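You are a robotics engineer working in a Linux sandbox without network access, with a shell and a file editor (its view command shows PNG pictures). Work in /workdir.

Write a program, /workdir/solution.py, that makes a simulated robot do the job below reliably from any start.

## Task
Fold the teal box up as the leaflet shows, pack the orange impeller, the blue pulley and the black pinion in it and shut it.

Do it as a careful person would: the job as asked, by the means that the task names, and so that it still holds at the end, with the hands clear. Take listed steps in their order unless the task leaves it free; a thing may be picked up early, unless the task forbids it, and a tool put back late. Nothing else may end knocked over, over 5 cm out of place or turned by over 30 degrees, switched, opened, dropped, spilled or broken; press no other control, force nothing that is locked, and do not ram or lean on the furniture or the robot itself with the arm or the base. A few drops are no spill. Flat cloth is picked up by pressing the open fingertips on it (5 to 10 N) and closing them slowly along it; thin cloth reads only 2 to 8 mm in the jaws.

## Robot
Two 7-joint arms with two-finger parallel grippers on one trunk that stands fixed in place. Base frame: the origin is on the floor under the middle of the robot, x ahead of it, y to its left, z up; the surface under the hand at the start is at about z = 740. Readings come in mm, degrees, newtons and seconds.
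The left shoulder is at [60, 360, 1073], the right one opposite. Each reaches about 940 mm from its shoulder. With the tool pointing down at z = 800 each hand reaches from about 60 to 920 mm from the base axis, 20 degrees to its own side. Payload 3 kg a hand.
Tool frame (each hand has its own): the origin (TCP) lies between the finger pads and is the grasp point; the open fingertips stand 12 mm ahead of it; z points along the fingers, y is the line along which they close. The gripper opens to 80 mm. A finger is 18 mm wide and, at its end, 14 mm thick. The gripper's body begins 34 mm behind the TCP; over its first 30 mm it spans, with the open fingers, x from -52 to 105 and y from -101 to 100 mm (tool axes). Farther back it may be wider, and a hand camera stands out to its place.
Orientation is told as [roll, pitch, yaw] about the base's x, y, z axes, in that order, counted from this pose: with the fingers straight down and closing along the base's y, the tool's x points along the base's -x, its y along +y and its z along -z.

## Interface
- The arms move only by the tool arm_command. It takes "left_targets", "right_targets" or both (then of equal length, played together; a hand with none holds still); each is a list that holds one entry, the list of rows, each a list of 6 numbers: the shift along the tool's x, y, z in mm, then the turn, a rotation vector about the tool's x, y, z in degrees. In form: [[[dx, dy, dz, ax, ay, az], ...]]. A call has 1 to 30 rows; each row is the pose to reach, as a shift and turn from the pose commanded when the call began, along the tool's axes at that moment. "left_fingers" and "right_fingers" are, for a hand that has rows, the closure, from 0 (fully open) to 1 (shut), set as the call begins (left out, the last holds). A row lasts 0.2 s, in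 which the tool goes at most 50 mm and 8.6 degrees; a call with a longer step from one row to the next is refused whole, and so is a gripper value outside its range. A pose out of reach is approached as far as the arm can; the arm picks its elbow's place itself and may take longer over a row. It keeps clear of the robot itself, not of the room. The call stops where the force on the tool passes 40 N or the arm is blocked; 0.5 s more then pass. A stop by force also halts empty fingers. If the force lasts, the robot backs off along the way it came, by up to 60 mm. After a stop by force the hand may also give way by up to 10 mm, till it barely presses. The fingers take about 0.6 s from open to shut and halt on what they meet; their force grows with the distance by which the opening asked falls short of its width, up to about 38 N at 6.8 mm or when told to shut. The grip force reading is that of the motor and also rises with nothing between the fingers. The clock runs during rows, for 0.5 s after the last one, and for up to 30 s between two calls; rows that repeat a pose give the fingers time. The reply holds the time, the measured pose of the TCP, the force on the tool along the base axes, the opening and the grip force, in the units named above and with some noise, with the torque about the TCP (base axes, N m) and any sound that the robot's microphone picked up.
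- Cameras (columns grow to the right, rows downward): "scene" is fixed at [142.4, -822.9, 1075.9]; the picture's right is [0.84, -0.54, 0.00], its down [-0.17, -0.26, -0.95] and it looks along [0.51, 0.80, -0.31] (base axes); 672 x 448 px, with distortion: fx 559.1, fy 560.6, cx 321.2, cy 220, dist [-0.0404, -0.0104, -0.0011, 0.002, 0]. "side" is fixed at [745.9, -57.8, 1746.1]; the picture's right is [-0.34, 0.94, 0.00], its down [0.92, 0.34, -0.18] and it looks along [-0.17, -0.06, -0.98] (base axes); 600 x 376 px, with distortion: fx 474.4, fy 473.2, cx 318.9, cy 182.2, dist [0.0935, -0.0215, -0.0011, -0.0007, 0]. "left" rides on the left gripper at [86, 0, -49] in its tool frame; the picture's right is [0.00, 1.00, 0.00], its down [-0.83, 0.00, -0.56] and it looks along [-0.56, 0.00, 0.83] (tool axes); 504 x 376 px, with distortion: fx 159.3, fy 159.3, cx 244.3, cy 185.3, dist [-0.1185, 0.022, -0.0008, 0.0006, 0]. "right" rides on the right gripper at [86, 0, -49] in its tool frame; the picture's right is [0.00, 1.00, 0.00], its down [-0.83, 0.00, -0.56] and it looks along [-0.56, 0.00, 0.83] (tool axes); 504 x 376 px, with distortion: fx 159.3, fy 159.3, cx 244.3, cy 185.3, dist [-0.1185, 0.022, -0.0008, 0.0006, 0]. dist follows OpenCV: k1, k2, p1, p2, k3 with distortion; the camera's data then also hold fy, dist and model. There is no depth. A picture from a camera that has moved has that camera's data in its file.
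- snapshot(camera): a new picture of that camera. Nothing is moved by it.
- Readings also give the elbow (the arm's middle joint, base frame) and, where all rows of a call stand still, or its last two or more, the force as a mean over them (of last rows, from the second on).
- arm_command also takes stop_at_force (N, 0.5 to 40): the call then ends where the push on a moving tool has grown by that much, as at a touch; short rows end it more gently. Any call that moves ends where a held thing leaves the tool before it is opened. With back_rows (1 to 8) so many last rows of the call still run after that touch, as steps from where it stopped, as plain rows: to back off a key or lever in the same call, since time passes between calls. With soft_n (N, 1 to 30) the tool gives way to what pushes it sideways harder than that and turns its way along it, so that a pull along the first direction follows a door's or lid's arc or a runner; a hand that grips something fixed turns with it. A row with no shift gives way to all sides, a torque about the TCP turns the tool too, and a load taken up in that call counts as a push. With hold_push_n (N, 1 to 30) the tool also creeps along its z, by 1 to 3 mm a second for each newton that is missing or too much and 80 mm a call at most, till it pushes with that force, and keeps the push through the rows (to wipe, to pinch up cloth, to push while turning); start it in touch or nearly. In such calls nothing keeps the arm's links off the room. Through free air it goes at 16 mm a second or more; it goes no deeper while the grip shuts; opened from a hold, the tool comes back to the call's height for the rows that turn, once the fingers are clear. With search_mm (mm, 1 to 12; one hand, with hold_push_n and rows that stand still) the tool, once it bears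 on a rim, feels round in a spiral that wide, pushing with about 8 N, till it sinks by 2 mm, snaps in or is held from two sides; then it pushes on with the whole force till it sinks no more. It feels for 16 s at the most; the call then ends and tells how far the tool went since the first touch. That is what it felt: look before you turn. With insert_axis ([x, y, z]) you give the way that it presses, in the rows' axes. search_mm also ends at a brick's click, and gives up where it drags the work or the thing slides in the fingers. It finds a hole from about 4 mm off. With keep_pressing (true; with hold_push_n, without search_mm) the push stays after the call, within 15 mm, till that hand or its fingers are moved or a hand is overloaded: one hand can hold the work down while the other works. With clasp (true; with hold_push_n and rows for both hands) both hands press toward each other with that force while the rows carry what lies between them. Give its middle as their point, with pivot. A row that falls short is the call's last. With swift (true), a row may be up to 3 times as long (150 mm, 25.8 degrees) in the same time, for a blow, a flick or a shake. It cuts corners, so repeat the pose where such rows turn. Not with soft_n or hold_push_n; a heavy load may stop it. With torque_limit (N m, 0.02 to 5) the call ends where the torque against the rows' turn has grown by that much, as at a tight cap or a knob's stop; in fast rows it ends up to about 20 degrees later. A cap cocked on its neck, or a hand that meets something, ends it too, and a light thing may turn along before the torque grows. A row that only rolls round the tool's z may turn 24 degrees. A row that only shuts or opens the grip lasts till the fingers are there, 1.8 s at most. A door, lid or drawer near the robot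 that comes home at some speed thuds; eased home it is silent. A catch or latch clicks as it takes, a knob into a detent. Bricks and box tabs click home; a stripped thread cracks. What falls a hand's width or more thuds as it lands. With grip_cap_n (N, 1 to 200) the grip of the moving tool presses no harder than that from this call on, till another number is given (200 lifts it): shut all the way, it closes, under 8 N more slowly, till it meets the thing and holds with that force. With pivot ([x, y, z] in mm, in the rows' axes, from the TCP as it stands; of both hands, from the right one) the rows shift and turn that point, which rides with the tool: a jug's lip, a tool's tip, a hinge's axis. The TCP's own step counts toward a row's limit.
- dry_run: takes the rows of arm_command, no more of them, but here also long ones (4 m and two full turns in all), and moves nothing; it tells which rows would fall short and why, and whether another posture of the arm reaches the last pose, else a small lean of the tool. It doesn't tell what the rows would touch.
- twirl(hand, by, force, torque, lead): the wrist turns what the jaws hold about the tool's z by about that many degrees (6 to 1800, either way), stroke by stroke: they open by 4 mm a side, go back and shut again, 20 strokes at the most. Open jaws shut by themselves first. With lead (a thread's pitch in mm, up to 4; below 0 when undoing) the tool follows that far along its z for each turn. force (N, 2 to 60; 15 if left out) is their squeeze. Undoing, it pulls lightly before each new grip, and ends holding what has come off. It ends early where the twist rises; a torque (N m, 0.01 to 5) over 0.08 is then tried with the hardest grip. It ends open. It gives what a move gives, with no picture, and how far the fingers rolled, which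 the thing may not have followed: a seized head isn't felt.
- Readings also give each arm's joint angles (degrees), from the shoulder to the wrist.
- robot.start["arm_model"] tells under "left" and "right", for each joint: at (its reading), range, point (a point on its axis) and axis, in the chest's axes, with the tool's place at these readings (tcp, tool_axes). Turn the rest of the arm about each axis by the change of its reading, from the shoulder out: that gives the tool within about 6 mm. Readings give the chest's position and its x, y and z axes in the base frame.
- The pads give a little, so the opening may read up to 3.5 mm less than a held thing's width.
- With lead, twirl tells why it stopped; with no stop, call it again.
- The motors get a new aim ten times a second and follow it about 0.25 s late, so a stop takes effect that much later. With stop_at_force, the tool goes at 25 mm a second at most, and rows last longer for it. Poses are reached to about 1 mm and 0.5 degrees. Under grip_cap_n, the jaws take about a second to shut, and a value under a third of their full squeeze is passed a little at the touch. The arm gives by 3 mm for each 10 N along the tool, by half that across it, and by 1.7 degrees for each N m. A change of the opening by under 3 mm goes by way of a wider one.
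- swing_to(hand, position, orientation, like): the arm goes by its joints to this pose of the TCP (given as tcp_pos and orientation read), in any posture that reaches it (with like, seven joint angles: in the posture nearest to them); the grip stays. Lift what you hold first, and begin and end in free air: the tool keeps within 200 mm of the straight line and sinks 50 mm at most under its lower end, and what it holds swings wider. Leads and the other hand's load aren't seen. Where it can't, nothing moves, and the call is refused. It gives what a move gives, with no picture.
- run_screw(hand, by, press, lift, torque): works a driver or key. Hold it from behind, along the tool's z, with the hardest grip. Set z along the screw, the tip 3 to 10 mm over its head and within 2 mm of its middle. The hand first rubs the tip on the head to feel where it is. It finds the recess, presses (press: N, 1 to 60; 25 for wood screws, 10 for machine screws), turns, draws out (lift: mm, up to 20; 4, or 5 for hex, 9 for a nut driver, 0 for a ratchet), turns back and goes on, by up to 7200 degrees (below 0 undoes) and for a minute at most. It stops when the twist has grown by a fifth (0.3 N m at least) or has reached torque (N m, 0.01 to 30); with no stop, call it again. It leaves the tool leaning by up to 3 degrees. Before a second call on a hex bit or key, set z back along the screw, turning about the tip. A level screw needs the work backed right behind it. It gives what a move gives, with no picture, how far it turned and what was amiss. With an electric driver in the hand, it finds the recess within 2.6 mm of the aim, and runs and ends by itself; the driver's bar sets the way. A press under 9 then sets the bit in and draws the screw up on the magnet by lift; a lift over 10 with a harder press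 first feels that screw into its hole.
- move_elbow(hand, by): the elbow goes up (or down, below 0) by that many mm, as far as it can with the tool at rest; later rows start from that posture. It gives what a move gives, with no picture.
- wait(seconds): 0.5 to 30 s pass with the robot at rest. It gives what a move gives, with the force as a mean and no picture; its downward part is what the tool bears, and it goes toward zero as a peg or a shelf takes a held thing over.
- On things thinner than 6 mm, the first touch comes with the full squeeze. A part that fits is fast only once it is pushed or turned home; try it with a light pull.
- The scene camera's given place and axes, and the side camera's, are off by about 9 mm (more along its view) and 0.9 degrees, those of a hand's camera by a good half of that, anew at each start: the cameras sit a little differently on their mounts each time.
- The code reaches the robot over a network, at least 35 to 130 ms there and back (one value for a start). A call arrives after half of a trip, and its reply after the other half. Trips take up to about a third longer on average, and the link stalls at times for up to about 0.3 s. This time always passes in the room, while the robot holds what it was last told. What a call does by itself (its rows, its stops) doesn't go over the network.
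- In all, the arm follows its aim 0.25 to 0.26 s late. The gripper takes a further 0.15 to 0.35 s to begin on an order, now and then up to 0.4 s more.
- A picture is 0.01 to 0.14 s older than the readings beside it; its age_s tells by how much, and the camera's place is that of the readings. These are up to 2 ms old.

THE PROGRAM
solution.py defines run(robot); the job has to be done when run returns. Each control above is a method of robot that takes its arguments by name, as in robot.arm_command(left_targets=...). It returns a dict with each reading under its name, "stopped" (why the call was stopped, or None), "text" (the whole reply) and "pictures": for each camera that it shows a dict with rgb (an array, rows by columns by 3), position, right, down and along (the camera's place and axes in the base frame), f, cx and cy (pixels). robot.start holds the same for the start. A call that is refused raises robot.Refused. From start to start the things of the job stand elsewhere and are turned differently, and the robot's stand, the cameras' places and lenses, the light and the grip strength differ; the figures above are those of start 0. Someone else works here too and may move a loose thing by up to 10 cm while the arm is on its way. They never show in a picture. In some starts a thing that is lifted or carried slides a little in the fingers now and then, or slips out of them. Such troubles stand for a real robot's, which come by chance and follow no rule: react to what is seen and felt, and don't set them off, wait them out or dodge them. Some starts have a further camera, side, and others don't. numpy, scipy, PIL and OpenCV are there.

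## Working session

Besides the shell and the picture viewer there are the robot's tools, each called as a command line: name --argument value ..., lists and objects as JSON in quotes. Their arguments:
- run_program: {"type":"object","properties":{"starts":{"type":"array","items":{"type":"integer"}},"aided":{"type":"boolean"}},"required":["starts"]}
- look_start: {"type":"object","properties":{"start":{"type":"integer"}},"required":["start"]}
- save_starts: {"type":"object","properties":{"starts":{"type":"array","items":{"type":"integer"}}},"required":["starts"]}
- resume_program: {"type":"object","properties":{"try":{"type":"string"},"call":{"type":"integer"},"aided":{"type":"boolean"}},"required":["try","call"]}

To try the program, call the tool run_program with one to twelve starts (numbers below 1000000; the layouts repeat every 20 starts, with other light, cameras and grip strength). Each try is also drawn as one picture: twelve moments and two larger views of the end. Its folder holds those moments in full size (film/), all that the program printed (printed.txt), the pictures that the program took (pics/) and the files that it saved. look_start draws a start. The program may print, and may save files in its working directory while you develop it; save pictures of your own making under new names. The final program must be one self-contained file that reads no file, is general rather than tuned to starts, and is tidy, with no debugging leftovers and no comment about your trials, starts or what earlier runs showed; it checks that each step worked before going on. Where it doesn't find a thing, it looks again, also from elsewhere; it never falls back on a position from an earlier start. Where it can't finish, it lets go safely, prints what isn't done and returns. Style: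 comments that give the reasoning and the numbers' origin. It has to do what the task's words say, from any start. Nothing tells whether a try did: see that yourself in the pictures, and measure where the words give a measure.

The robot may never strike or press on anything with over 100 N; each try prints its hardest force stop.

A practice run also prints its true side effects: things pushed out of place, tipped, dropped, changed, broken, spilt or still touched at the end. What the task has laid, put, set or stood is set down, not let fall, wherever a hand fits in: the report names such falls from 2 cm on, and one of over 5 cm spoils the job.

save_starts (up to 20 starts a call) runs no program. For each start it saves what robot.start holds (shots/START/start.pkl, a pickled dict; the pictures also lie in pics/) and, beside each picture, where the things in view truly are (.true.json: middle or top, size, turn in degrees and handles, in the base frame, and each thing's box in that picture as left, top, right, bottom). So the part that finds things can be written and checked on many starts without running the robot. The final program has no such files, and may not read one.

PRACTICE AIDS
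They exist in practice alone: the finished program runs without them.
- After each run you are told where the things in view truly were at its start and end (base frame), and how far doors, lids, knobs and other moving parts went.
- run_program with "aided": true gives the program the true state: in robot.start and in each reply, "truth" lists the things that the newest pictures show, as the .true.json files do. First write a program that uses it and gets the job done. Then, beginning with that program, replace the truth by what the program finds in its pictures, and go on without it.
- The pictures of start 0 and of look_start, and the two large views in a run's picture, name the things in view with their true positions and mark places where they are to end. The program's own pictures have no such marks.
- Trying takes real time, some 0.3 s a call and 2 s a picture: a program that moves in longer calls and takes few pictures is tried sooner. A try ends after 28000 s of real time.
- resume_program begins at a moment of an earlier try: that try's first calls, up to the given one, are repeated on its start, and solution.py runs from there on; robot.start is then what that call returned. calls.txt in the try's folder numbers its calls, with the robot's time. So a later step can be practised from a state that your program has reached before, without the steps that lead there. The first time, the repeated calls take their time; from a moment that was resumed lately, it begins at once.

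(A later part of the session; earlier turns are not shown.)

```bash
cd /workdir; cat src/e_job.py
```

```text
# ---------------------------------------------------------------- the job

# The TCP's height over a part's foot. In the box the gripper's body then just clears the walls; the
# pulley is taken higher, as its thin upper flange would wedge in the notch across the pads.
GRASP = {"impeller": 20.0, "pinion": 20.0, "pulley": 25.0}
OPENING = {name: diameter + 12 for name, diameter in PARTS.items()}
LEANS = [upright(-X, lean) for lean in (0, 10, 20)]  # a leaning hand reaches farther
OVERHEAD = (-86, 0, -80)  # from a grasp to where the camera, 86 mm beside the TCP, is over the part
# The left wrist, 207 mm behind the TCP, gets 805 mm from its shoulder as seen from above.
SHOULDER, WRIST, REACH = vec(60, 360, TABLE), 207.0, 790.0
# The fingers of each part clear the walls and the parts before it; all clear the wings and flap.
SLOTS = {"impeller": Pose((-33, 15, CARD), upright(X)), "pinion": Pose((33, 15, CARD), upright(X)),
         "pulley": Pose((0, -35, CARD), upright(-Y))}
# For each stage: `room` must be free table, for the card and the grippers' bodies
# (the side toward the robot may overhang); no part may stand in `fingers`.
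EDGES = [*BLANK, (-185, 185, -135, 135)]
TRAY = {"room": [(-250, 70, -150, 170), (-135, 70, -225, 350)], "fingers": [*EDGES, (-10, 30, -290, 0)]}
LID = {"room": [(-185, 70, -100, 310), (-110, 70, 300, 480)],
       "fingers": [(-105, 105, -110, 150), (-45, 45, -235, 0), (-185, 185, 145, 300), (-75, 75, 300, 410)]}
FLOOR = [(-80, 80, -80, 85)]
ON_FRONT = vec(0, -79, 60)  # leaning fingertips whose lower edge rests on the front wall's top
WINGS = {**LID, "room": [*LID["room"], (-235, 0, -100, 310)]}


class Job(Bench):
    def __init__(self, robot):
        super().__init__(robot)
        self.parts, self.packed, self.tray_made = {}, set(), False
        self.free = self.taken = None

    # ------------------------------------------------------------ finding things

    def survey(self):
        """Find the blank, the cameras' errors, the parts and the free table."""
        views = [self.hands.view(hand) for hand in HANDS]
        state = find_blank(views, self.state)
        if state is None:
            self.hands.move({"left": [Pose((520, 60, TABLE + 330), DOWN)],
                             "right": [Pose((520, -330, TABLE + 330), DOWN)]})
            raise Fault("the blank isn't in sight")
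        self.state = state
        # Two looks, a quarter turn apart, tell a camera's shift from the blank's.
        close = []
        for left, right in ((Pose((0, -170, 220), upright(-Y)), Pose((0, 230, 220), upright(Y))),
                            (Pose((0, -130, 130), upright(X)), Pose((0, 250, 130), upright(X)))):
            frame = self.square_frame()
            self.hands.move({"left": [frame @ left] * 2, "right": [frame @ right] * 2})
            close += [self.hands.view(hand) for hand in HANDS]
        state, agreeing = fit(close, state, {**PLACE, **MOUNTS})
        if agreeing < 0.7 * sum(len(view.edges(state, 12)[0]) for view in close) or agreeing < 300:
            raise Fault("the pictures of the blank don't agree")
        self.state = state
        for name in PARTS:
            self.parts[name] = self.seek(name, views + close, box_pose(state) @ (-150 * Y), 400)
        self.free, self.taken = map_table(views + close, state, self.parts.values())
        self.park(*HANDS)

    def spot(self, name, views, near, within):
        """Note a part's place if these views show it, and give the cells that it covers."""
        patch = find_part(views, self.state, name, near, within)
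        if patch is not None:
            self.parts[name] = patch.mean(axis=0)
        return patch

    def seek(self, name, views, near, within):
        """A part's place; if these views don't show it, the left hand looks from higher up."""
        patch = find_part(views, self.state, name, near, within)
        for shift in ((0, 0), (-70, 90), (70, 90), (0, -90)):
            if patch is None:
                now, x, y = self.hands.aim["left"], *(near[:2] + shift)
                self.hands.move({"left": [now.at_height(max(now.p[2], TABLE + 200)),
                                          Pose((np.clip(x, 440, 600), y, TABLE + 250), DOWN)]})
                patch = find_part([self.hands.view("left")], self.state, name, near, max(within, 300))
        if patch is None:
            raise Fault(f"the {name} isn't in sight")
        return patch.mean(axis=0)

    def best_place(self, stage):
        """Where the box should lie for a stage. The arms have most room round (520, -50)."""
        shape = cover(on_table(*GRID[100, 150, :2], 180), stage["room"])[:201, :301]
        blocked = 1 - overlap(self.free, shape)
        cost = 20000 * blocked + abs(GRID[..., 0] - 520) + abs(GRID[..., 1] + 50)
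        return on_table(*GRID[best_cell(-cost)][:2], 180)

    # ------------------------------------------------------------ making room

    def swept(self, goal):
        """The cells that the blank and the fingers at its edges cross on its way to a goal."""
        now = vec(self.state["x"], self.state["y"], self.state["yaw"] % 360)
        zone = LID["fingers"] if self.tray_made else EDGES
        return np.any([cover(on_table(*place), zone) for place in np.linspace(now, (*goal.p[:2], 180), 9)],
                      axis=0)

    def make_room(self, stage):
        """Look, set aside the parts that are in a stage's way, and draw the box to its place."""
        self.park(*HANDS)
        self.look()
        goal = self.best_place(stage)
        needed = self.swept(goal) | cover(goal, stage["fingers"])
        for name in PARTS:
            self.spot(name, self.views, self.parts[name], 150)
        for name in sorted(PARTS, key=lambda part: -self.parts[part][1]):
            if (needed & (distance_to(self.parts[name]) < 32)).any():
                self.set_aside(name, self.pick(name), needed)
        if self.standing():
            self.draw_to(goal)

    def spare_spot(self, name, needed):
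        """The nearest spot that stays free, where the left hand reaches well and its fingers fit."""
        for stage in (WINGS, LID):
            needed = needed | cover(self.best_place(stage), stage["fingers"])
        slack = np.min([distance_from(needed) - 32, distance_from(~self.free) - 30,
                        distance_from(self.taken) - 62, distance_to(SHOULDER) - 340,
                        765 - distance_to(SHOULDER), GRID[..., 1] - self.state["y"] + 90,
                        *(distance_to(self.parts[other]) - 64 for other in PARTS if other != name)], axis=0)
        cell = best_cell(30 * np.minimum(slack, 12) - distance_to(self.parts[name]))
        if slack[cell] < 0:
            raise Fault(f"there is no room to set the {name} aside")
        return GRID[cell]

    def set_aside(self, name, grasp, needed):
        """Carry the part in the hand to a spare spot; turned only about the upright, it stays level."""
        spot = self.spare_spot(name, needed)
        self.carry(name, self.grasp_at(name, spot, [grasp.R]))
        self.park("left")

    def draw_to(self, goal):
        """Slide the box by a standing wall: the front if it is made, else a side."""
        for _ in range(3):
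            off = goal.inverse() @ box_pose(self.state)
            if np.linalg.norm(off.p) < 15 and abs(off.R[1, 0]) < sin(4):
                return
            if self.tray_made:
                grasps, thickness = [("left", Pose((0, -83.2, 38), upright(X)))], 3 * CARD
            else:
                grasps, thickness = [(hand, side_pose(self.standing()[0], 50 * OUTWARD[hand] + 36 * Z,
                                                      upright(OUTWARD[hand]))) for hand in HANDS], CARD
            here = box_pose(self.state).inverse()
            parked = {hand: [here @ self.hands.aim[hand]] for hand in HANDS}
            hand, grasp = grasps[self.stance(*({**parked, hand: [grasp, here @ goal @ grasp]}
                                               for hand, grasp in grasps))]
            self.hover(hand, grasp, gap=56)
            self.look()
            self.lower(hand, grasp)
            self.pinch(hand, grasp, thickness)
            self.look()
            # Lifted by 1 mm, the card slides lightly; it is turned slowly for its length.
            held, start = self.aim(hand), vec(self.state["x"], self.state["y"], self.state["yaw"] % 360)
            way = [on_table(*place) @ held + Z for place in np.linspace(start, (*goal.p[:2], 180), 16)]
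            self.hands.move({hand: [*way, goal @ held]}, step=15)
            self.state.update(x=goal.p[0], y=goal.p[1], yaw=180.0)
            self.let_go(hand, 56)
            self.park(hand)
            self.look()
        raise Fault("the box doesn't follow the hand")

    # ------------------------------------------------------------ handling parts

    def obstacles(self, but):
        """Points on what stands up: the box's panels and the other parts."""
        points = [rim.mean(axis=0) + share * (rim - rim.mean(axis=0))
                  for rim in np.split(rims(self.state, [Z])[0], RIM_ENDS) for share in (1, 0.6, 0.2)]
        points += [GRID[distance_to(place) < 27] + 27 * Z for name, place in self.parts.items() if name != but]
        points = np.vstack(points)
        return points[points[:, 2] > TABLE + 6]

    def grasp_at(self, name, place, attitudes, offset=(0, 0, 0)):
        """The parts are round, so the hand is turned to where it meets least. Of the attitudes it
        takes the first, unless another is needed to reach. `offset` is in the tool's axes."""
        points, tall = self.obstacles(name), GRID[self.taken]
        points = points[np.linalg.norm((points - place)[:, :2], axis=1) > 34]
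        on_card = cover(box_pose(self.state), FLOOR if self.tray_made else BLANK)[cell_of(place)]
        place = place + (GRASP[name] + CARD * on_card) * Z

        def cost(pose):
            x, y, _ = ((tall - pose.p) @ pose.R).T
            under_body = ((abs(x) < 42) & (abs(y) < 112)) | ((-64 < x) & (x < 115) & (abs(y) < 45))
            stretch = np.linalg.norm((pose @ (-WRIST * Z) - SHOULDER)[:2]) - REACH
            # In the 4-norm a few points deep in a finger outweigh many that graze the body.
            clash = np.linalg.norm(np.maximum(intrusion(pose, points, OPENING[name], TIP) + 5, 0), 4)
            return clash + under_body.sum() + 10 * max(0, stretch) - 0.1 * np.trace(attitudes[0].T @ pose.R)

        # Within this half turn, the short way between two poses never crosses the wrist's end stop.
        turned = [[Pose(place, turn(Z, yaw) @ R) @ Pose(offset) for yaw in range(-180, 180, 15)] for R in attitudes]
        return min(((cost(pose) + 10 * rank, pose) for rank, poses in enumerate(turned) for pose in poses
                    if pose.R[0, 0] < 0.15 * pose.R[1, 0]), key=lambda rated: rated[0])[1]

    def locate(self, name):
        """Look at a part from right above, where no wall hides it and its height doesn't shift it.
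        Gives the direction of its axis if it has tipped on to its rim, else None."""
        for _ in range(4):
            eye, now = self.grasp_at(name, self.parts[name], LEANS, OVERHEAD), self.hands.aim["left"]
            self.hands.move({"left": [now.at_height(max(now.p[2], eye.p[2])), eye, eye]}, gap=OPENING[name])
            self.hands.settle("left")
            views, thought = [self.hands.view("left")], self.parts[name]
            patch = self.spot(name, views, thought, 60)
            if patch is None:
                self.parts[name] = self.seek(name, views, thought, 150)
            elif np.linalg.norm(self.parts[name] - thought) < 15:
                (narrow, wide), axes = np.linalg.eigh(np.cov(patch[:, :2].T))
                return vec(*axes[:, 0], 0) if narrow < 0.8 ** 2 * wide else None
        raise Fault(f"the {name} doesn't stay in its place")

    def pick(self, name):
        """Grasp a part. One that fell may lie where the fingers don't fit, or on its rim."""
        for _ in range(5):
            axis = self.locate(name)
            if axis is None:
                grasp = self.grasp_at(name, self.parts[name], LEANS)
                self.hands.move({"left": [grasp + 70 * Z] * 2})
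                if self.descend("left", box_pose(self.state).inverse() @ grasp):
                    self.move("left", *[self.aim("left")] * 9, gap=0, grip_cap_n=18)
                    self.check_held(name)
                    return grasp
                self.leave("left", (90 - self.aim("left").p[2]) * Z)
                axis = self.locate(name)
            self.nudge(name, [turn(Z, yaw) @ X for yaw in range(0, 360, 15)] if axis is None else [axis, -axis])
        raise Fault(f"the fingers don't get round the {name}")

    def nudge(self, name, ways):
        """Put the fingertips on a part and draw it the way that has most room. Drawn along its axis,
        a part on its rim falls flat."""
        place, points = self.parts[name], self.obstacles(name)
        way = max(ways, key=lambda way: sum(np.linalg.norm((points - place - far * way)[:, :2], axis=1).min()
                                            for far in (10, 25, 40)))
        over = self.grasp_at(name, place, LEANS)
        self.hands.move({"left": [over.at_height(TABLE + 90)] * 5 + [over.at_height(TABLE + 75)]}, gap=0)
        if self.hands.move({"left": [over]}, step=3, stop_at_force=3):
            self.push("left", -Z, 5, *(self.aim("left") + far * way @ box_pose(self.state).R for far in range(0, 41, 4)))
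        self.leave("left", (90 - self.aim("left").p[2]) * Z)

    def check_held(self, name):
        # The pads sink between teeth and vanes, so the opening may read well under the diameter.
        if not PARTS[name] - 10 < self.hands.gap("left") < PARTS[name] + 3:
            raise Fault(f"the {name} isn't in the hand")

    def carry(self, name, goal):
        """Carry the part no higher than the way asks, and set it down."""
        way, points = self.hands.rows("left", [goal], 15), self.obstacles(name)
        way = [self.hands.aim["left"], *way]
        # The margin of 12 mm is for a part that has slid down in the fingers.
        need = [pose.p[2] + intrusion(pose, points, PARTS[name], GRASP[name]).max() for pose in way]
        need = 12 + maximum_filter1d(np.maximum(need, TABLE + GRASP[name]), 3)
        # It rises once and sinks once.
        heights = np.minimum(np.maximum.accumulate(need), np.maximum.accumulate(need[::-1])[::-1])
        self.hands.move({"left": [way[0].at_height(heights[0])] * 2}, carrying=True)
        self.check_held(name)
        self.hands.move({"left": [pose.at_height(z) for pose, z in zip(way, heights)]}, step=20, carrying=True)
        self.parts[name] = self.hands.aim["left"].at_height(TABLE).p
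        self.check_held(name)
        self.hands.move({"left": [goal + -2 * Z]}, step=3, stop_at_force=3, carrying=True)
        self.check_held(name)
        if self.hands.pose("left").p[2] > goal.p[2] + 12:
            raise Fault(f"something is under the {name}")
< truncated lines 257-330 >
...over its first pose."""
        worker = HANDS[hand == "left"]
        grasp = side_pose(side, (55 if hand == "left" else 62) * OUTWARD[hand] + 36 * Z,
                          upright(OUTWARD[hand], 18))
        self.stance({hand: [grasp], worker: worker_poses})
        outward = 5 * PANELS[f"{side} side"].out
        self.hover(hand, grasp + outward, gap=50)
        self.hover(worker, worker_poses[0], gap=gap)
        self.check_unmoved()
        self.lower(hand, grasp + outward)
        self.pinch(hand, grasp, CARD)
        self.state[f"{side} side"] = 88.0
        self.check_unmoved()

    def fold_ear(self, side, end):
        """One finger sweeps the ear round its crease, till it lies along the side's inside."""
        self.make_room(TRAY)
        holder, hand = HANDS if end == "back" else HANDS[::-1]
        name, rest, R = f"{side} {end} ear", self.state[f"{side} side"], upright(OUTWARD[hand], 17)

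        def pose(outward, beyond):
            """The inner finger, from the ear's crease; the TCP of the 34 mm open hand is 24 further."""
            return side_pose(side, (outward + 24) * X + (83.2 + beyond) * OUTWARD[hand] + 23 * Z - TIP * R[:, 2], R)

        way = [pose(42, 34), pose(-5, 38), pose(-25, 30), pose(-33, 12), pose(-33, -34), pose(-31.5, -34)]
        self.hold_side(holder, side, [way[0], way[-1]], 34)
        self.lower(hand, way[0])
        self.move(hand, *way[1:], step=12)
        # A back ear is squeezed flat and then rests square. A front ear is left springy, so that
        # it leans on the front wall and leaves room for the inner wall.
        if end == "back" and not 5 < self.grip(hand, 0) < 12:
            raise Fault(f"the {name} isn't between the fingers")
        self.move(hand, *[way[-1]] * 4, pose(-33, 24), gap=34, step=15)
        self.park(hand)
        self.let_go(holder, 40)
        self.park(holder)
        self.look(**{name: 93 if end == "back" else 77, f"{side} side": rest})
        if self.state[name] < 55:
            raise Fault(f"the {name} doesn't stay in")

    def fold_front(self):
        """Raise the front, roll its inner wall over the ears, and press the tabs home."""
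        self.make_room(TRAY)

        def finger(y, z):
            """The left hand, 50 mm open, by its inner finger's back; the other ends outside the wall."""
            return by_edge(upright(X), vec(10, y, z), Y, 50)

        def astride(y, z):
            return by_tips(upright(X), vec(10, y, z))

        self.hold_side("right", "near", [finger(-204, 2), finger(-42, 20)], 50)
        # With the blank tipped up, the finger gets a hold low on the edge, which then stays on it.
        held = self.aim("right")
        self.move("right", held + 18 * Z, step=6)
        self.lower("left", finger(-204, 2))
        self.push("left", Y, 6)
        self.move("right", *[held] * 6, step=6)
        self.push("right", -Z, 14)
        self.hands.settle("left")
        self.move("left", *(finger(-86.5 - 101 * cos(angle), 101 * sin(angle) - np.interp(angle, (6, 69), (8.5, 10.5)))
                            for angle in range(10, 91, 8)), step=15)
        self.look(front_wall=78, wall_top=21, inner_wall=9)
        if self.state["front wall"] < 50:
            raise Fault("the front didn't come up")
        self.hands.settle("left")
        self.move("left", *(finger(-86.5 + 40 * sin(angle), 55 + 38 * cos(angle)) for angle in range(15, 91, 15)),
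                  finger(-42, 55), step=10)
        for _ in range(3):
            # The inner wall may have pushed an ear ahead of it; rocking it lets the ear slip back.
            self.move("left", *[finger(-42, 52), finger(-42, 52), finger(-42, 66), finger(-42, 66)] * 6, step=5)
            if not self.move("left", finger(-42, 20), step=4, stop_at_force=15):
                break
            self.move("left", finger(-42, 66), step=7)
        else:
            raise Fault("the inner wall doesn't go down")
        self.state.update({"front wall": 90.0, "wall top": 80.0, "inner wall": 99.0, "near side": 89.0,
                           "far side": 89.0, "near front ear": 90.0, "far front ear": 90.0})
        self.hands.clicks = 0
        for _ in range(5):
            self.move("left", *[astride(-76.2, 13)] * 6, gap=24, step=4)
            self.move("left", *[astride(-83.2, 13)] * 9, gap=0, step=2)
            if self.hands.gap("left") < 4 * CARD:
                # The gripper's body presses the wall's top down between lightly shut fingers.
                self.grip("left", 0, grip_cap_n=6)
                self.move("left", astride(-83.2, -3), step=2, stop_at_force=25)
            if self.hands.clicks >= 2:
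                break
            # For the last 17 degrees the tabs rub on the floor, and may stall the squeeze. That tilts
            # the wall's top up; let back off the floor, they pass over it the next time.
            self.move("left", *[astride(-80, 16)] * 8, gap=42, step=4, grip_cap_n=200)
        self.let_go("left", 30)
        self.park("left")
        self.let_go("right", 40)
        self.park("right")
        self.look(front_wall=90)
        if self.hands.clicks < 2 or self.state["front wall"] < 80:
            raise Fault("the tabs aren't home")
        self.state["front wall"] = 90.0
        self.tray_made = True

    def fold_lid_panel(self, name):
        """The lid has no catch: it is the far wing and the flap that hold it, by rubbing on the
        walls. So they are left springy; the near wing, which no finger will guide, is set square."""
        self.make_room(LID if name == "flap" else WINGS)
        hold = by_tips(upright(-Y, 10), vec(0, 175, CARD))
        least, crease = {
            "near wing": (85, Crease(name, 178, "right", by_tips(upright(Y, 15), vec(0, 299, CARD)),
                                     203 * Y, upright(-Y))),
            "far wing": (35, Crease(name, 92, "left", hold, 266 * Y, upright(Y), upright(Y, 10))),
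            "flap": (70, Crease(name, 152, "left", hold, 0 * Y, upright(X), upright(Y, 10))),
        }[name]
        if self.state[name] < least:
            self.fold_panel(least, crease)

    def raise_lid(self):
        """Swing the back wall and the lid up by the near wing; they stay a finger's room off the table."""
        self.make_room(LID)
        hold = by_tips(upright(-Y, 45), ON_FRONT)
        grasp = Pose((75.5, 250, 33), turn(Y, -3) @ upright(Y, 20))

        def swung(angle):
            return about(PANELS["back wall"].hinge, X, angle) @ grasp

        self.stance({"left": [hold], "right": [grasp, swung(66)]})
        self.hover("left", hold, gap=80)
        self.hover("right", grasp, gap=30)
        self.check_unmoved()
        self.hold_down("left", hold, 16)
        self.check_unmoved()
        self.lower("right", grasp)
        self.pinch("right", grasp, CARD)
        self.move("right", *map(swung, (*range(6, 67, 6), *range(60, 19, -5))), step=25)
        self.grip("right", 30)
        self.leave("right", -60 * swung(20).R[:, 2])
        self.state["back wall"] = 16.0
        self.release("left", 30)
        self.park(*HANDS)
        self.look(back_wall=16, lid=0)
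        if self.state["back wall"] < 10:
            raise Fault("the lid doesn't stay up")

    # ------------------------------------------------------------ packing and shutting

    def astray(self, names):
        """Which of these parts haven't been set down in their slots, or are seen over 11 mm off
        them, where they could block the next part, a wing or the flap."""
        self.move("left", *[Pose((-86, 0, 130), upright(X))] * 2)
        views = [self.hands.view("left")]
        for name in self.packed.copy():
            slot = box_pose(self.state) @ SLOTS[name].p * (1, 1, 0) + TABLE * Z
            if self.spot(name, views, slot, 60) is None or np.linalg.norm(self.parts[name] - slot) > 11:
                self.packed.remove(name)
        return [name for name in names if name not in self.packed]

    def pack(self, *names):
        """See that these parts are in their slots: one that falls may knock the others away."""
        self.park(*HANDS)
        self.look()
        self.hands.set_elbow("left", 15)
        for _ in range(4):
            slots = {name: box_pose(self.state) @ SLOTS[name] for name in self.astray(names)}
            if not slots:
                return
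            name = max(slots, key=lambda part: min(np.linalg.norm(self.parts[other] - slots[part].p)
                                                   for other in PARTS if other != part))
            grasp = self.pick(name)
            if grasp.R[2, 2] > -cos(4):
                # A leaning hand doesn't fit into the box, so a far part is fetched nearer first.
                self.set_aside(name, grasp, cover(box_pose(self.state), LID["fingers"]))
                self.pick(name)
            self.carry(name, slots[name] + GRASP[name] * Z)
            self.packed.add(name)
        raise Fault(f"the {name} doesn't stay in its place in the box")

    def guide_wings_in(self):
        """With the tray held, one finger swings the lid over and the other steers the far wing."""
        hold, wall, lid = by_tips(upright(-Y, 50), ON_FRONT), self.state["back wall"], self.state["lid"]
        first = lid_pose(wall, lid, 147, 35, aside=10)
        self.stance({"left": [hold], "right": [first, lid_pose(90, 24, 128, 35), lid_pose(90, 58, 128, 18, 92),
                                               on_lid(79, 95)]})
        self.hover("left", hold, gap=80)
        self.check_unmoved()
        self.hold_down("left", hold, 24)
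        self.check_unmoved()
        self.move("right", (first + 45 * Y).at_height(self.aim("right").p[2]), first + 45 * Y, first + 4 * Y, gap=76)
        # The wings reach the side walls at 40 degrees; the lid waits before that.
        wait = max(24, lid + 5)
        self.move("right", *(lid_pose(angle, lid, 147, 35, aside=10) for angle in np.linspace(wall, 90, 8)),
                  *(lid_pose(90, max(lid, share * wait), reach, 35, aside=10)
                    for share, reach in ((0.4, 140), (0.75, 132), (1, 128))), step=25)
        # The outer finger folds the far wing in along its arc, and holds it so till it is inside.
        self.move("right", *(lid_pose(90, wait, 128, 35, wing, clear)
                             for wing, clear in ((45, 0), (55, 4), (65, 6), (75, 6), (85, 6), (92, 6), (92, 6))), step=4)
        self.move("right", *(lid_pose(90, angle, 128, 47 - angle / 2, 92, np.interp(angle - wait, (0, 11), (6, 1)))
                             for angle in (*np.arange(wait + 6, 53, 5.5), 58, 58)), step=6)
        self.move("right", lid_pose(90, 58, 128, 18, 92, aside=12), on_lid(60, 115), step=10)
        self.state.update({"back wall": 90.0, "lid": 60.0, "far wing": 90.0})
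        self.release("left", 3)

    def tuck_flap(self):
        """With the flap's edge just over the front wall, the left hand pushes it in behind that."""
        def tuck(y, z):
            return by_tips(upright(-Y, 45), vec(0, y, z))

        self.move("left", tuck(-110, 68), gap=0)
        self.move("right", on_lid(66, 105), on_lid(71, 95), on_lid(71, 95), gap=76, step=10)
        self.look(lid=71)
        self.move("left", *[tuck(-78, 68)] * 3, step=5)
        self.move("right", on_lid(76, 95), on_lid(79, 95), on_lid(79, 95), step=10)
        self.move("left", tuck(-130, 72))

    def shut(self):
        self.park(*HANDS)
        self.look(back_wall=self.state["back wall"], lid=self.state["lid"])
        # On a second try the wings may be inside already, or the flap too.
        if self.state["back wall"] + self.state["lid"] < 135:
            self.guide_wings_in()
        if self.state["back wall"] + self.state["lid"] < 168:
            self.tuck_flap()
        self.move("right", on_lid(85, 100), on_lid(91, 105), on_lid(91, 105), gap=76, step=5)
        self.state.update({"back wall": 90.0, "lid": 90.0, "flap": 90.0, "near wing": 90.0, "far wing": 90.0})
        self.leave("right", 60 * Z)
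        self.park("left")
        # Seen flat from behind, a lid that is 3 mm ajar stands out against the table. The last push
        # slides the box, and that looks much the same, so the place is fitted first.
        self.move("right", *[Pose((0, 100, 130), upright(Y, 30))] * 2)
        self.look()
        self.look(back_wall=90, lid=90)
        self.park("right")
        if self.state["back wall"] + self.state["lid"] < 176:
            raise Fault("the lid doesn't stay shut")

    # ------------------------------------------------------------ when a step fails

    def withdraw(self):
        """Set down what is held, open, and back away along the fingers."""
        for hand in HANDS:
            self.hands.settle(hand)
            pose = self.hands.aim[hand]
            if self.hands.gap(hand) > 30 and self.hands.reading[f"{hand}_grasp_force"] > 10:
                self.hands.move({hand: [pose.at_height(TABLE + 18)]}, step=3, stop_at_force=3)
            self.grip(hand, min(80, self.hands.gap(hand) + 20), grip_cap_n=200)
            if pose.p[2] < TABLE + 150:
                self.leave(hand, -60 * self.aim(hand).R[:, 2])

    def steps(self):
        """Each step's words, the creases that a failed try may leave bent, and how it is done."""
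        sides, lid, parts = ("near side", "far side"), ("back wall", "lid"), list(SLOTS)
        return [
            ("find the blank and the parts", (), self.survey),
            ("fold a side", sides, partial(self.fold_side, 1)),
            ("fold the other side", sides, partial(self.fold_side, 2)),
            *((f"fold the {side} {end} ear", (f"{side} side", f"{side} {end} ear"), partial(self.fold_ear, side, end))
              for end in ("back", "front") for side in SIDES),
            ("fold the front", ("front wall", "wall top", "inner wall"), self.fold_front),
            *((f"fold the {name}", (name,), partial(self.fold_lid_panel, name))
              for name in ("near wing", "far wing", "flap")),
            ("raise the lid", lid, self.raise_lid),
            *((f"pack the {name}", (), partial(self.pack, *parts[:i + 1])) for i, name in enumerate(parts)),
            ("shut the lid", lid, self.shut),
        ]

    def attempt(self, words, creases, step):
        for retry in range(6):
            try:
                if retry and creases:
                    self.park(*HANDS)
                    self.look(**{name: self.state[name] for name in creases})
                step()
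                return True
            except (Fault, self.hands.robot.Refused) as fault:
                print(f"Trying to {words}: {fault}")
                with suppress(Fault, self.hands.robot.Refused):
                    self.withdraw()
        return False


def run(robot):
    job = Job(robot)
    steps = job.steps()
    while steps and job.attempt(*steps[0]):
        steps.pop(0)
    print("Not done: " + ", ".join(words for words, *_ in steps) if steps else "The box is packed and shut.")
```

```bash
cd /workdir; sed -n 255,332p src/e_job.py; cat dev/hooks.py
```

```text
        if self.hands.pose("left").p[2] > goal.p[2] + 12:
            raise Fault(f"something is under the {name}")
        self.let_go("left", PARTS[name] + 10)

    # ------------------------------------------------------------ folding

    def peel(self, crease):
        """No finger gets under flat card. Its tip, pushed into the cut edge, lifts that by friction;
        the edge then stays up far enough to get a finger behind it."""
        hand = crease.lifter
        self.lower(hand, crease.beside(5))
        self.hands.settle(hand)
        felt = self.move(hand, crease.beside(-4), step=2, stop_at_force=2)
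        # The touch corrects the pose's error of a millimetre; a lower one was on the table's edge.
        level = felt * max(-1, self.aim(hand).p[2] - crease.beside(0).p[2]) * Z
        # Card that overhangs the table would buckle downward, so there the finger comes in rising.
        if felt or self.free[cell_of(box_pose(self.state) @ crease.on_edge(0, 26).p)]:
            self.move(hand, crease.beside(0.4) + level)
        # The two wrists give 0.5 mm for each newton, and about 10 N are needed.
        self.move(hand, *[crease.on_edge(0, 6) + level] * 3, step=2)
        self.move(hand, *(crease.on_edge(angle, 6 + angle / 12) + level for angle in range(4, 49, 4)))
        self.leave(hand, 35 * crease.out)
        self.look(**{crease.name: 20})

    def fold_panel(self, least, *creases):
        """Fold a panel well past its mark: card springs back to about half of its deepest fold."""
        crease = creases[self.stance(*(crease.plan() for crease in creases))]
        name, hand = crease.name, crease.lifter
        self.hover(crease.holder, crease.hold, gap=76)
        self.hover(hand, crease.beside(0), gap=0)
        self.check_unmoved()
        self.hold_down(crease.holder, crease.hold, 29)
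        self.check_unmoved()
        for _ in range(3):
            if self.state[name] < 8:
                self.peel(crease)
        if self.state[name] < 8:
            raise Fault(f"the {name} didn't come up")
        first = self.state[name]
        depth = min(9, crease.length * sin(first) - CARD / 2)
        self.lower(hand, crease.behind(first, -12, depth))
        # The finger leads the arc at first, so that the edge doesn't slip over its tip.
        arc = [crease.behind(angle, np.interp(angle, (40, 90), (4.5, 0)), depth)
               for angle in (first, first, *np.arange(first, crease.over, 8), *[crease.over] * 4)]
        self.move(hand, *arc, step=8)
        self.move(hand, *(crease.behind(angle, 0, depth) for angle in np.arange(crease.over, 75, -10)),
                  crease.behind(75, -10, depth))
        self.state[name] = crease.over / 2
        self.park(hand)
        self.release(crease.holder, 70)
        self.park(crease.holder)
        # Folded so far, a side has bent its ears back against the flat walls.
        ears = {ear: -15 for ear, panel in PANELS.items() if panel.parent == name}
        self.look(**{name: crease.over / 2}, **ears)
        if self.state[name] < least:
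            raise Fault(f"the {name} doesn't stand")

    def standing(self):
        return [side for side in SIDES if self.state[f"{side} side"] > 65]

    def fold_side(self, count):
        """Fold sides till so many stand. The first is the one that the arms get at best."""
        self.make_room(TRAY)
        if len(self.standing()) < count:
            sides = [side for side in SIDES if side not in self.standing()]
            if len(sides) == 2 and (self.taken & cover(box_pose(self.state), [(-260, 0, -180, 180)])).any():
                sides = ["near"]
            # The holder leans back, so that the near side passes under its camera.
            self.fold_panel(65, *(Crease(f"{side} side", 160, holder,
                                         by_tips(upright(X, -7), vec(15 if side == "near" else 25, 0, CARD)
                                                 + 70 * OUTWARD[holder]),
                                         -68 * OUTWARD[holder], upright(-OUTWARD[holder]))
                                  for side in sides for holder in HANDS))

    def hold_side(self, hand, side, worker_poses, gap):
        """Pinch a side near the hand's own end, while the other hand waits over its first pose."""
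        worker = HANDS[hand == "left"]
        grasp = side_pose(side, (55 if hand == "left" else 62) * OUTWARD[hand] + 36 * Z,

# ======== DEV HOOKS (never in the final program) ========
import pickle as _pk, time as _tm
_L=open('log.txt','w'); _N=[0]; _T={}
_V=open('verbose.txt','w')
def _v(*a): _V.write(' '.join(map(str,a))+'\n'); _V.flush()
def _log(*a): _L.write(' '.join(map(str,a))+'\n'); _L.flush(); _v(*a)
_print=print
def print(*a): _print(*a); _log('!!',f'[{_N[0]}]',*a)
class _Robot:
    def __init__(s,r): s._r=r; s.start=r.start; s.Refused=r.Refused
    def __getattr__(s,n):
        def f(**k):
            _N[0]+=1; r=getattr(s._r,n)(**k)
            for t in r.get('truth') or []: _T[t['name']]=dict(t,at=_N[0])
            if r.get('stopped') and 'was asked' not in r['stopped']: _log('  STOP',_N[0],r['stopped'][:110])
            for l in r.get('text','').split('\n'):
                if 'reach' in l or 'leant' in l or 'short' in l: _log('  ::',_N[0],l[:170])
            if r.get('heard'): _log('  heard',_N[0],r['heard'])
            if n=='arm_command':
                J=_J[0]; B=box_pose(J.state); h='left' if 'left_targets' in k else 'right'
                _v('    ',_N[0],h[0],len(k[h+'_targets'][0]),''.join(q[0].upper() for q in k if not q.startswith(HANDS)),(B.inverse()@r[h+'_tcp_pos']).round(1),'F',(B.R.T@r[h+'_wrist_force']).round().astype(int),'g',r[h+'_finger_gap'],'touch' if r['stopped'] else '',(lambda f:f'other {f:.0f}' if f>5 else '')(np.linalg.norm(r[HANDS[h=='left']+'_wrist_force'])),_ang(_N[0]),_room(J,r))
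            return r
        return f
def _room(J,r):
    q={h:vec(*r[h+'_joint angles']) for h in HANDS}; A=J.hands.arms; g=gap_between(*(np.vstack(A[h].hull(q[h])) for h in HANDS))
    if g<12: _log('  ARMGAP',_N[0],round(g))
    return '' if g>45 else 'GAP %.0f sw %.0f %.0f'%(g,*(A[h].swivel(A[h].forward(q[h])[1]) for h in HANDS))
def _tn(n): return 'teal box '+n.replace('near','right').replace('far','left').replace('t wing','t lid wing').replace('flap','lid flap').replace('rright','rear')
def _ab(n): return ''.join(w[0] for w in n.split()) if ' ' in n else n
def _ang(since): return ' '.join(f"{_ab(n)}={_T[_tn(n)]['now']:.0f}" for n in PANELS if _tn(n) in _T and _T[_tn(n)]['at']>=since and abs(_T[_tn(n)]['now']-_A.get(n,0))>1.5 and not _A.update({n:_T[_tn(n)]['now']}))
_A={}; _J=[None]
_fit=fit; _last=[0]
_look=Bench.look
def _lk(s,**e):
    try: m=_look(s,**e)
    except Fault: _log('  look failed',_N[0]); raise
    st=s.state; b=_T.get('teal box'); t=''
    if b and b['at']>=_N[0]-1: d=box_pose(st).inverse()@vec(*b['centre']); t=f"err {d[0]:.0f},{d[1]:.0f},{(st['yaw']-b['yaw']+180)%360-180:.0f}"
    bad=t and (abs(d[:2]).max()>1.8 or abs((st['yaw']-b['yaw']+180)%360-180)>1.2)
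    e=[n.replace('_',' ') for n in e]; n_=sum(len(v.edges(st,2)[0]) for v in s.views)
    (_log if e or bad or m>3 else _v)('  look',_N[0],f"{st['x']:.0f},{st['y']:.0f},{st['yaw']:.0f} mv{m:.0f}",t,'n',n_,' '.join(f"{_ab(n)}~{st[n]:.0f}" for n in e),'|',_ang(_N[0]-1))
    _S.append((_N[0],dict(st),dict(_T))); _pk.dump(_S,open('looks.pkl','wb'))
    return m
_S=[]; Bench.look=_lk
_be=Hands.best_elbows
def _b(s,p):
    r=_be(s,p)
    _v('  room %.0f %d %d'%r)
    return r
Hands.best_elbows=_b
_sa=Job.set_aside
def _s(s,n,g,z): _log('  aside',n,s.parts[n].round(),'lean %.0f'%np.degrees(np.arccos(min(1,-g.R[2,2])))); _sa(s,n,g,z); _log('   to',s.parts[n].round())
Job.set_aside=_s
# test of the recovery: let the part go on the way, DROPS times per part
DROPS=0; _D={}; _mv=Hands.move; _ca=Job.carry; _cur=[None]
def _c(s,n,g):
    _cur[0]=n if np.linalg.norm((box_pose(s.state).inverse()@g.p)[:2])<60 else None; _ca(s,n,g)
Job.carry=_c
def _m(s,paths,**k):
    n=_cur[0]
    if k.get('carrying') and k.get('step')==20 and n and _D.get(n,0)<DROPS:
        P=paths['left']; B=box_pose(_J[0].state).inverse(); d=[abs((B@p.p)[:2]).max() for p in P]
        rng=np.random.default_rng(int(s.reading['clock']*1000)); I=[i for i in range(1,len(P)) if d[i]<135]
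        if d[0]>80 or rng.random()<0.3:
            _D[n]=_D.get(n,0)+1; i=int(rng.choice(I)) if I else 1
            _mv(s,{'left':P[:i]},**k); _mv(s,{'left':(P+P[-1:]*4)[i:i+3]},step=20,gap=PARTS[n]+8)
            s.reading=s.robot.wait(seconds=1.0); s.settle('left'); _mv(s,{'left':[s.aim['left']]*5},gap=0); T=tru(_J[0]); t=[v for q,v in T.items() if n in q][0]
            _log('!! DROP',n,'at',(B@P[i].p).round(),'->',(B@vec(*t['centre'])).round(),t['tilt']); return False
    return _mv(s,paths,**k)
Hands.move=_m
def _tp(J,n):
    t=[v for q,v in _T.items() if n in q][0]; return f"{(box_pose(J.state).inverse()@vec(*t['centre'])).round().astype(int)} t{t['tilt']}"
_lo=Job.locate
def _l(s,n):
    a=_lo(s,n); B=box_pose(s.state); _log('  locate',_N[0],n,(B.inverse()@s.parts[n])[:2].round().astype(int),'true',_tp(s,n) if _T else '','' if a is None else f'axis {(a@B.R)[:2].round(1)}'); return a
Job.locate=_l
_nu=Job.nudge
def _n(s,n,w): _log('  NUDGE',_N[0],n,len(w)); _nu(s,n,w)
Job.nudge=_n
def setup(robot):
    R=_Robot(robot); first=0
    if RESUME:
        first,_N[0],d,hd=_pk.load(open(RESUME,'rb')); job=Job.__new__(Job); job.__dict__.update(d); job.hands=Hands.__new__(Hands); job.hands.__dict__.update(hd); job.hands.robot=R; job.hands.reading=robot.start
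        job.hands.arms={h:Arm(job.hands.start0,h) for h in HANDS}; job.hands.aim={h:Pose(*job.hands.aim[h]) for h in HANDS}
    else: job=Job(R); job.hands.start0={k:robot.start[k] for k in ('arm_model','chest position','chest axes')}
    if RESUME and FIX:
        job.hands.pushes={}; _N[0]=FIX; job.state=_pk.load(open(RESUME[:RESUME.rindex('/')]+'/looks.pkl','rb'))[-1][1]; [job.hands.settle(h) for h in HANDS]; _J[0]=job; job.park(*HANDS); job.move('left',Pose((-86,-30,200),upright(X))); T=tru(job)
        for n in PARTS: job.parts[n]=next((vec(*t['centre'][:2],TABLE)+(6,6,0) for q,t in T.items() if n in q),job.parts[n])
        job.packed=set(list(SLOTS)[:first-12])
    _J[0]=job; return job,first
def run(robot):
    job,first=setup(robot); steps=job.steps()
    for i in range(first,min(len(steps),LAST+1)):
        hd={k:v for k,v in job.hands.__dict__.items() if k not in ('robot','reading','arms')}; hd['aim']={h:(p.p,p.R) for h,p in hd['aim'].items()}
        _pk.dump((i,_N[0],{k:v for k,v in job.__dict__.items() if k not in ('hands','views')},hd),open(f'step{i}.pkl','wb'))
        _log(f"#{i} {steps[i][0]} call {_N[0]} t={job.hands.reading['clock']:.0f}")
        if not job.attempt(*steps[i]): _print('FAILED',steps[i][0]); break
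    else: _print('ALL STEPS DONE')
    _log('end',_N[0],job.hands.reading['clock'])

def tru(J,h='left'):
    J.hands.robot.snapshot(camera=h); return _T
def allang(*N): return ' '.join(f"{_ab(n)}={_T[_tn(n)]['now']:.1f}" for n in N)
def at_look(J,run,call):
    S=_pk.load(open(f'/workdir/runs/{run}/looks.pkl','rb')); J.state=dict([s for s in S if s[0]<=call][-1][1]); _N[0]=call; _T.update([s for s in S if s[0]<=call][-1][2])
    for h in HANDS: J.hands.settle(h)
```

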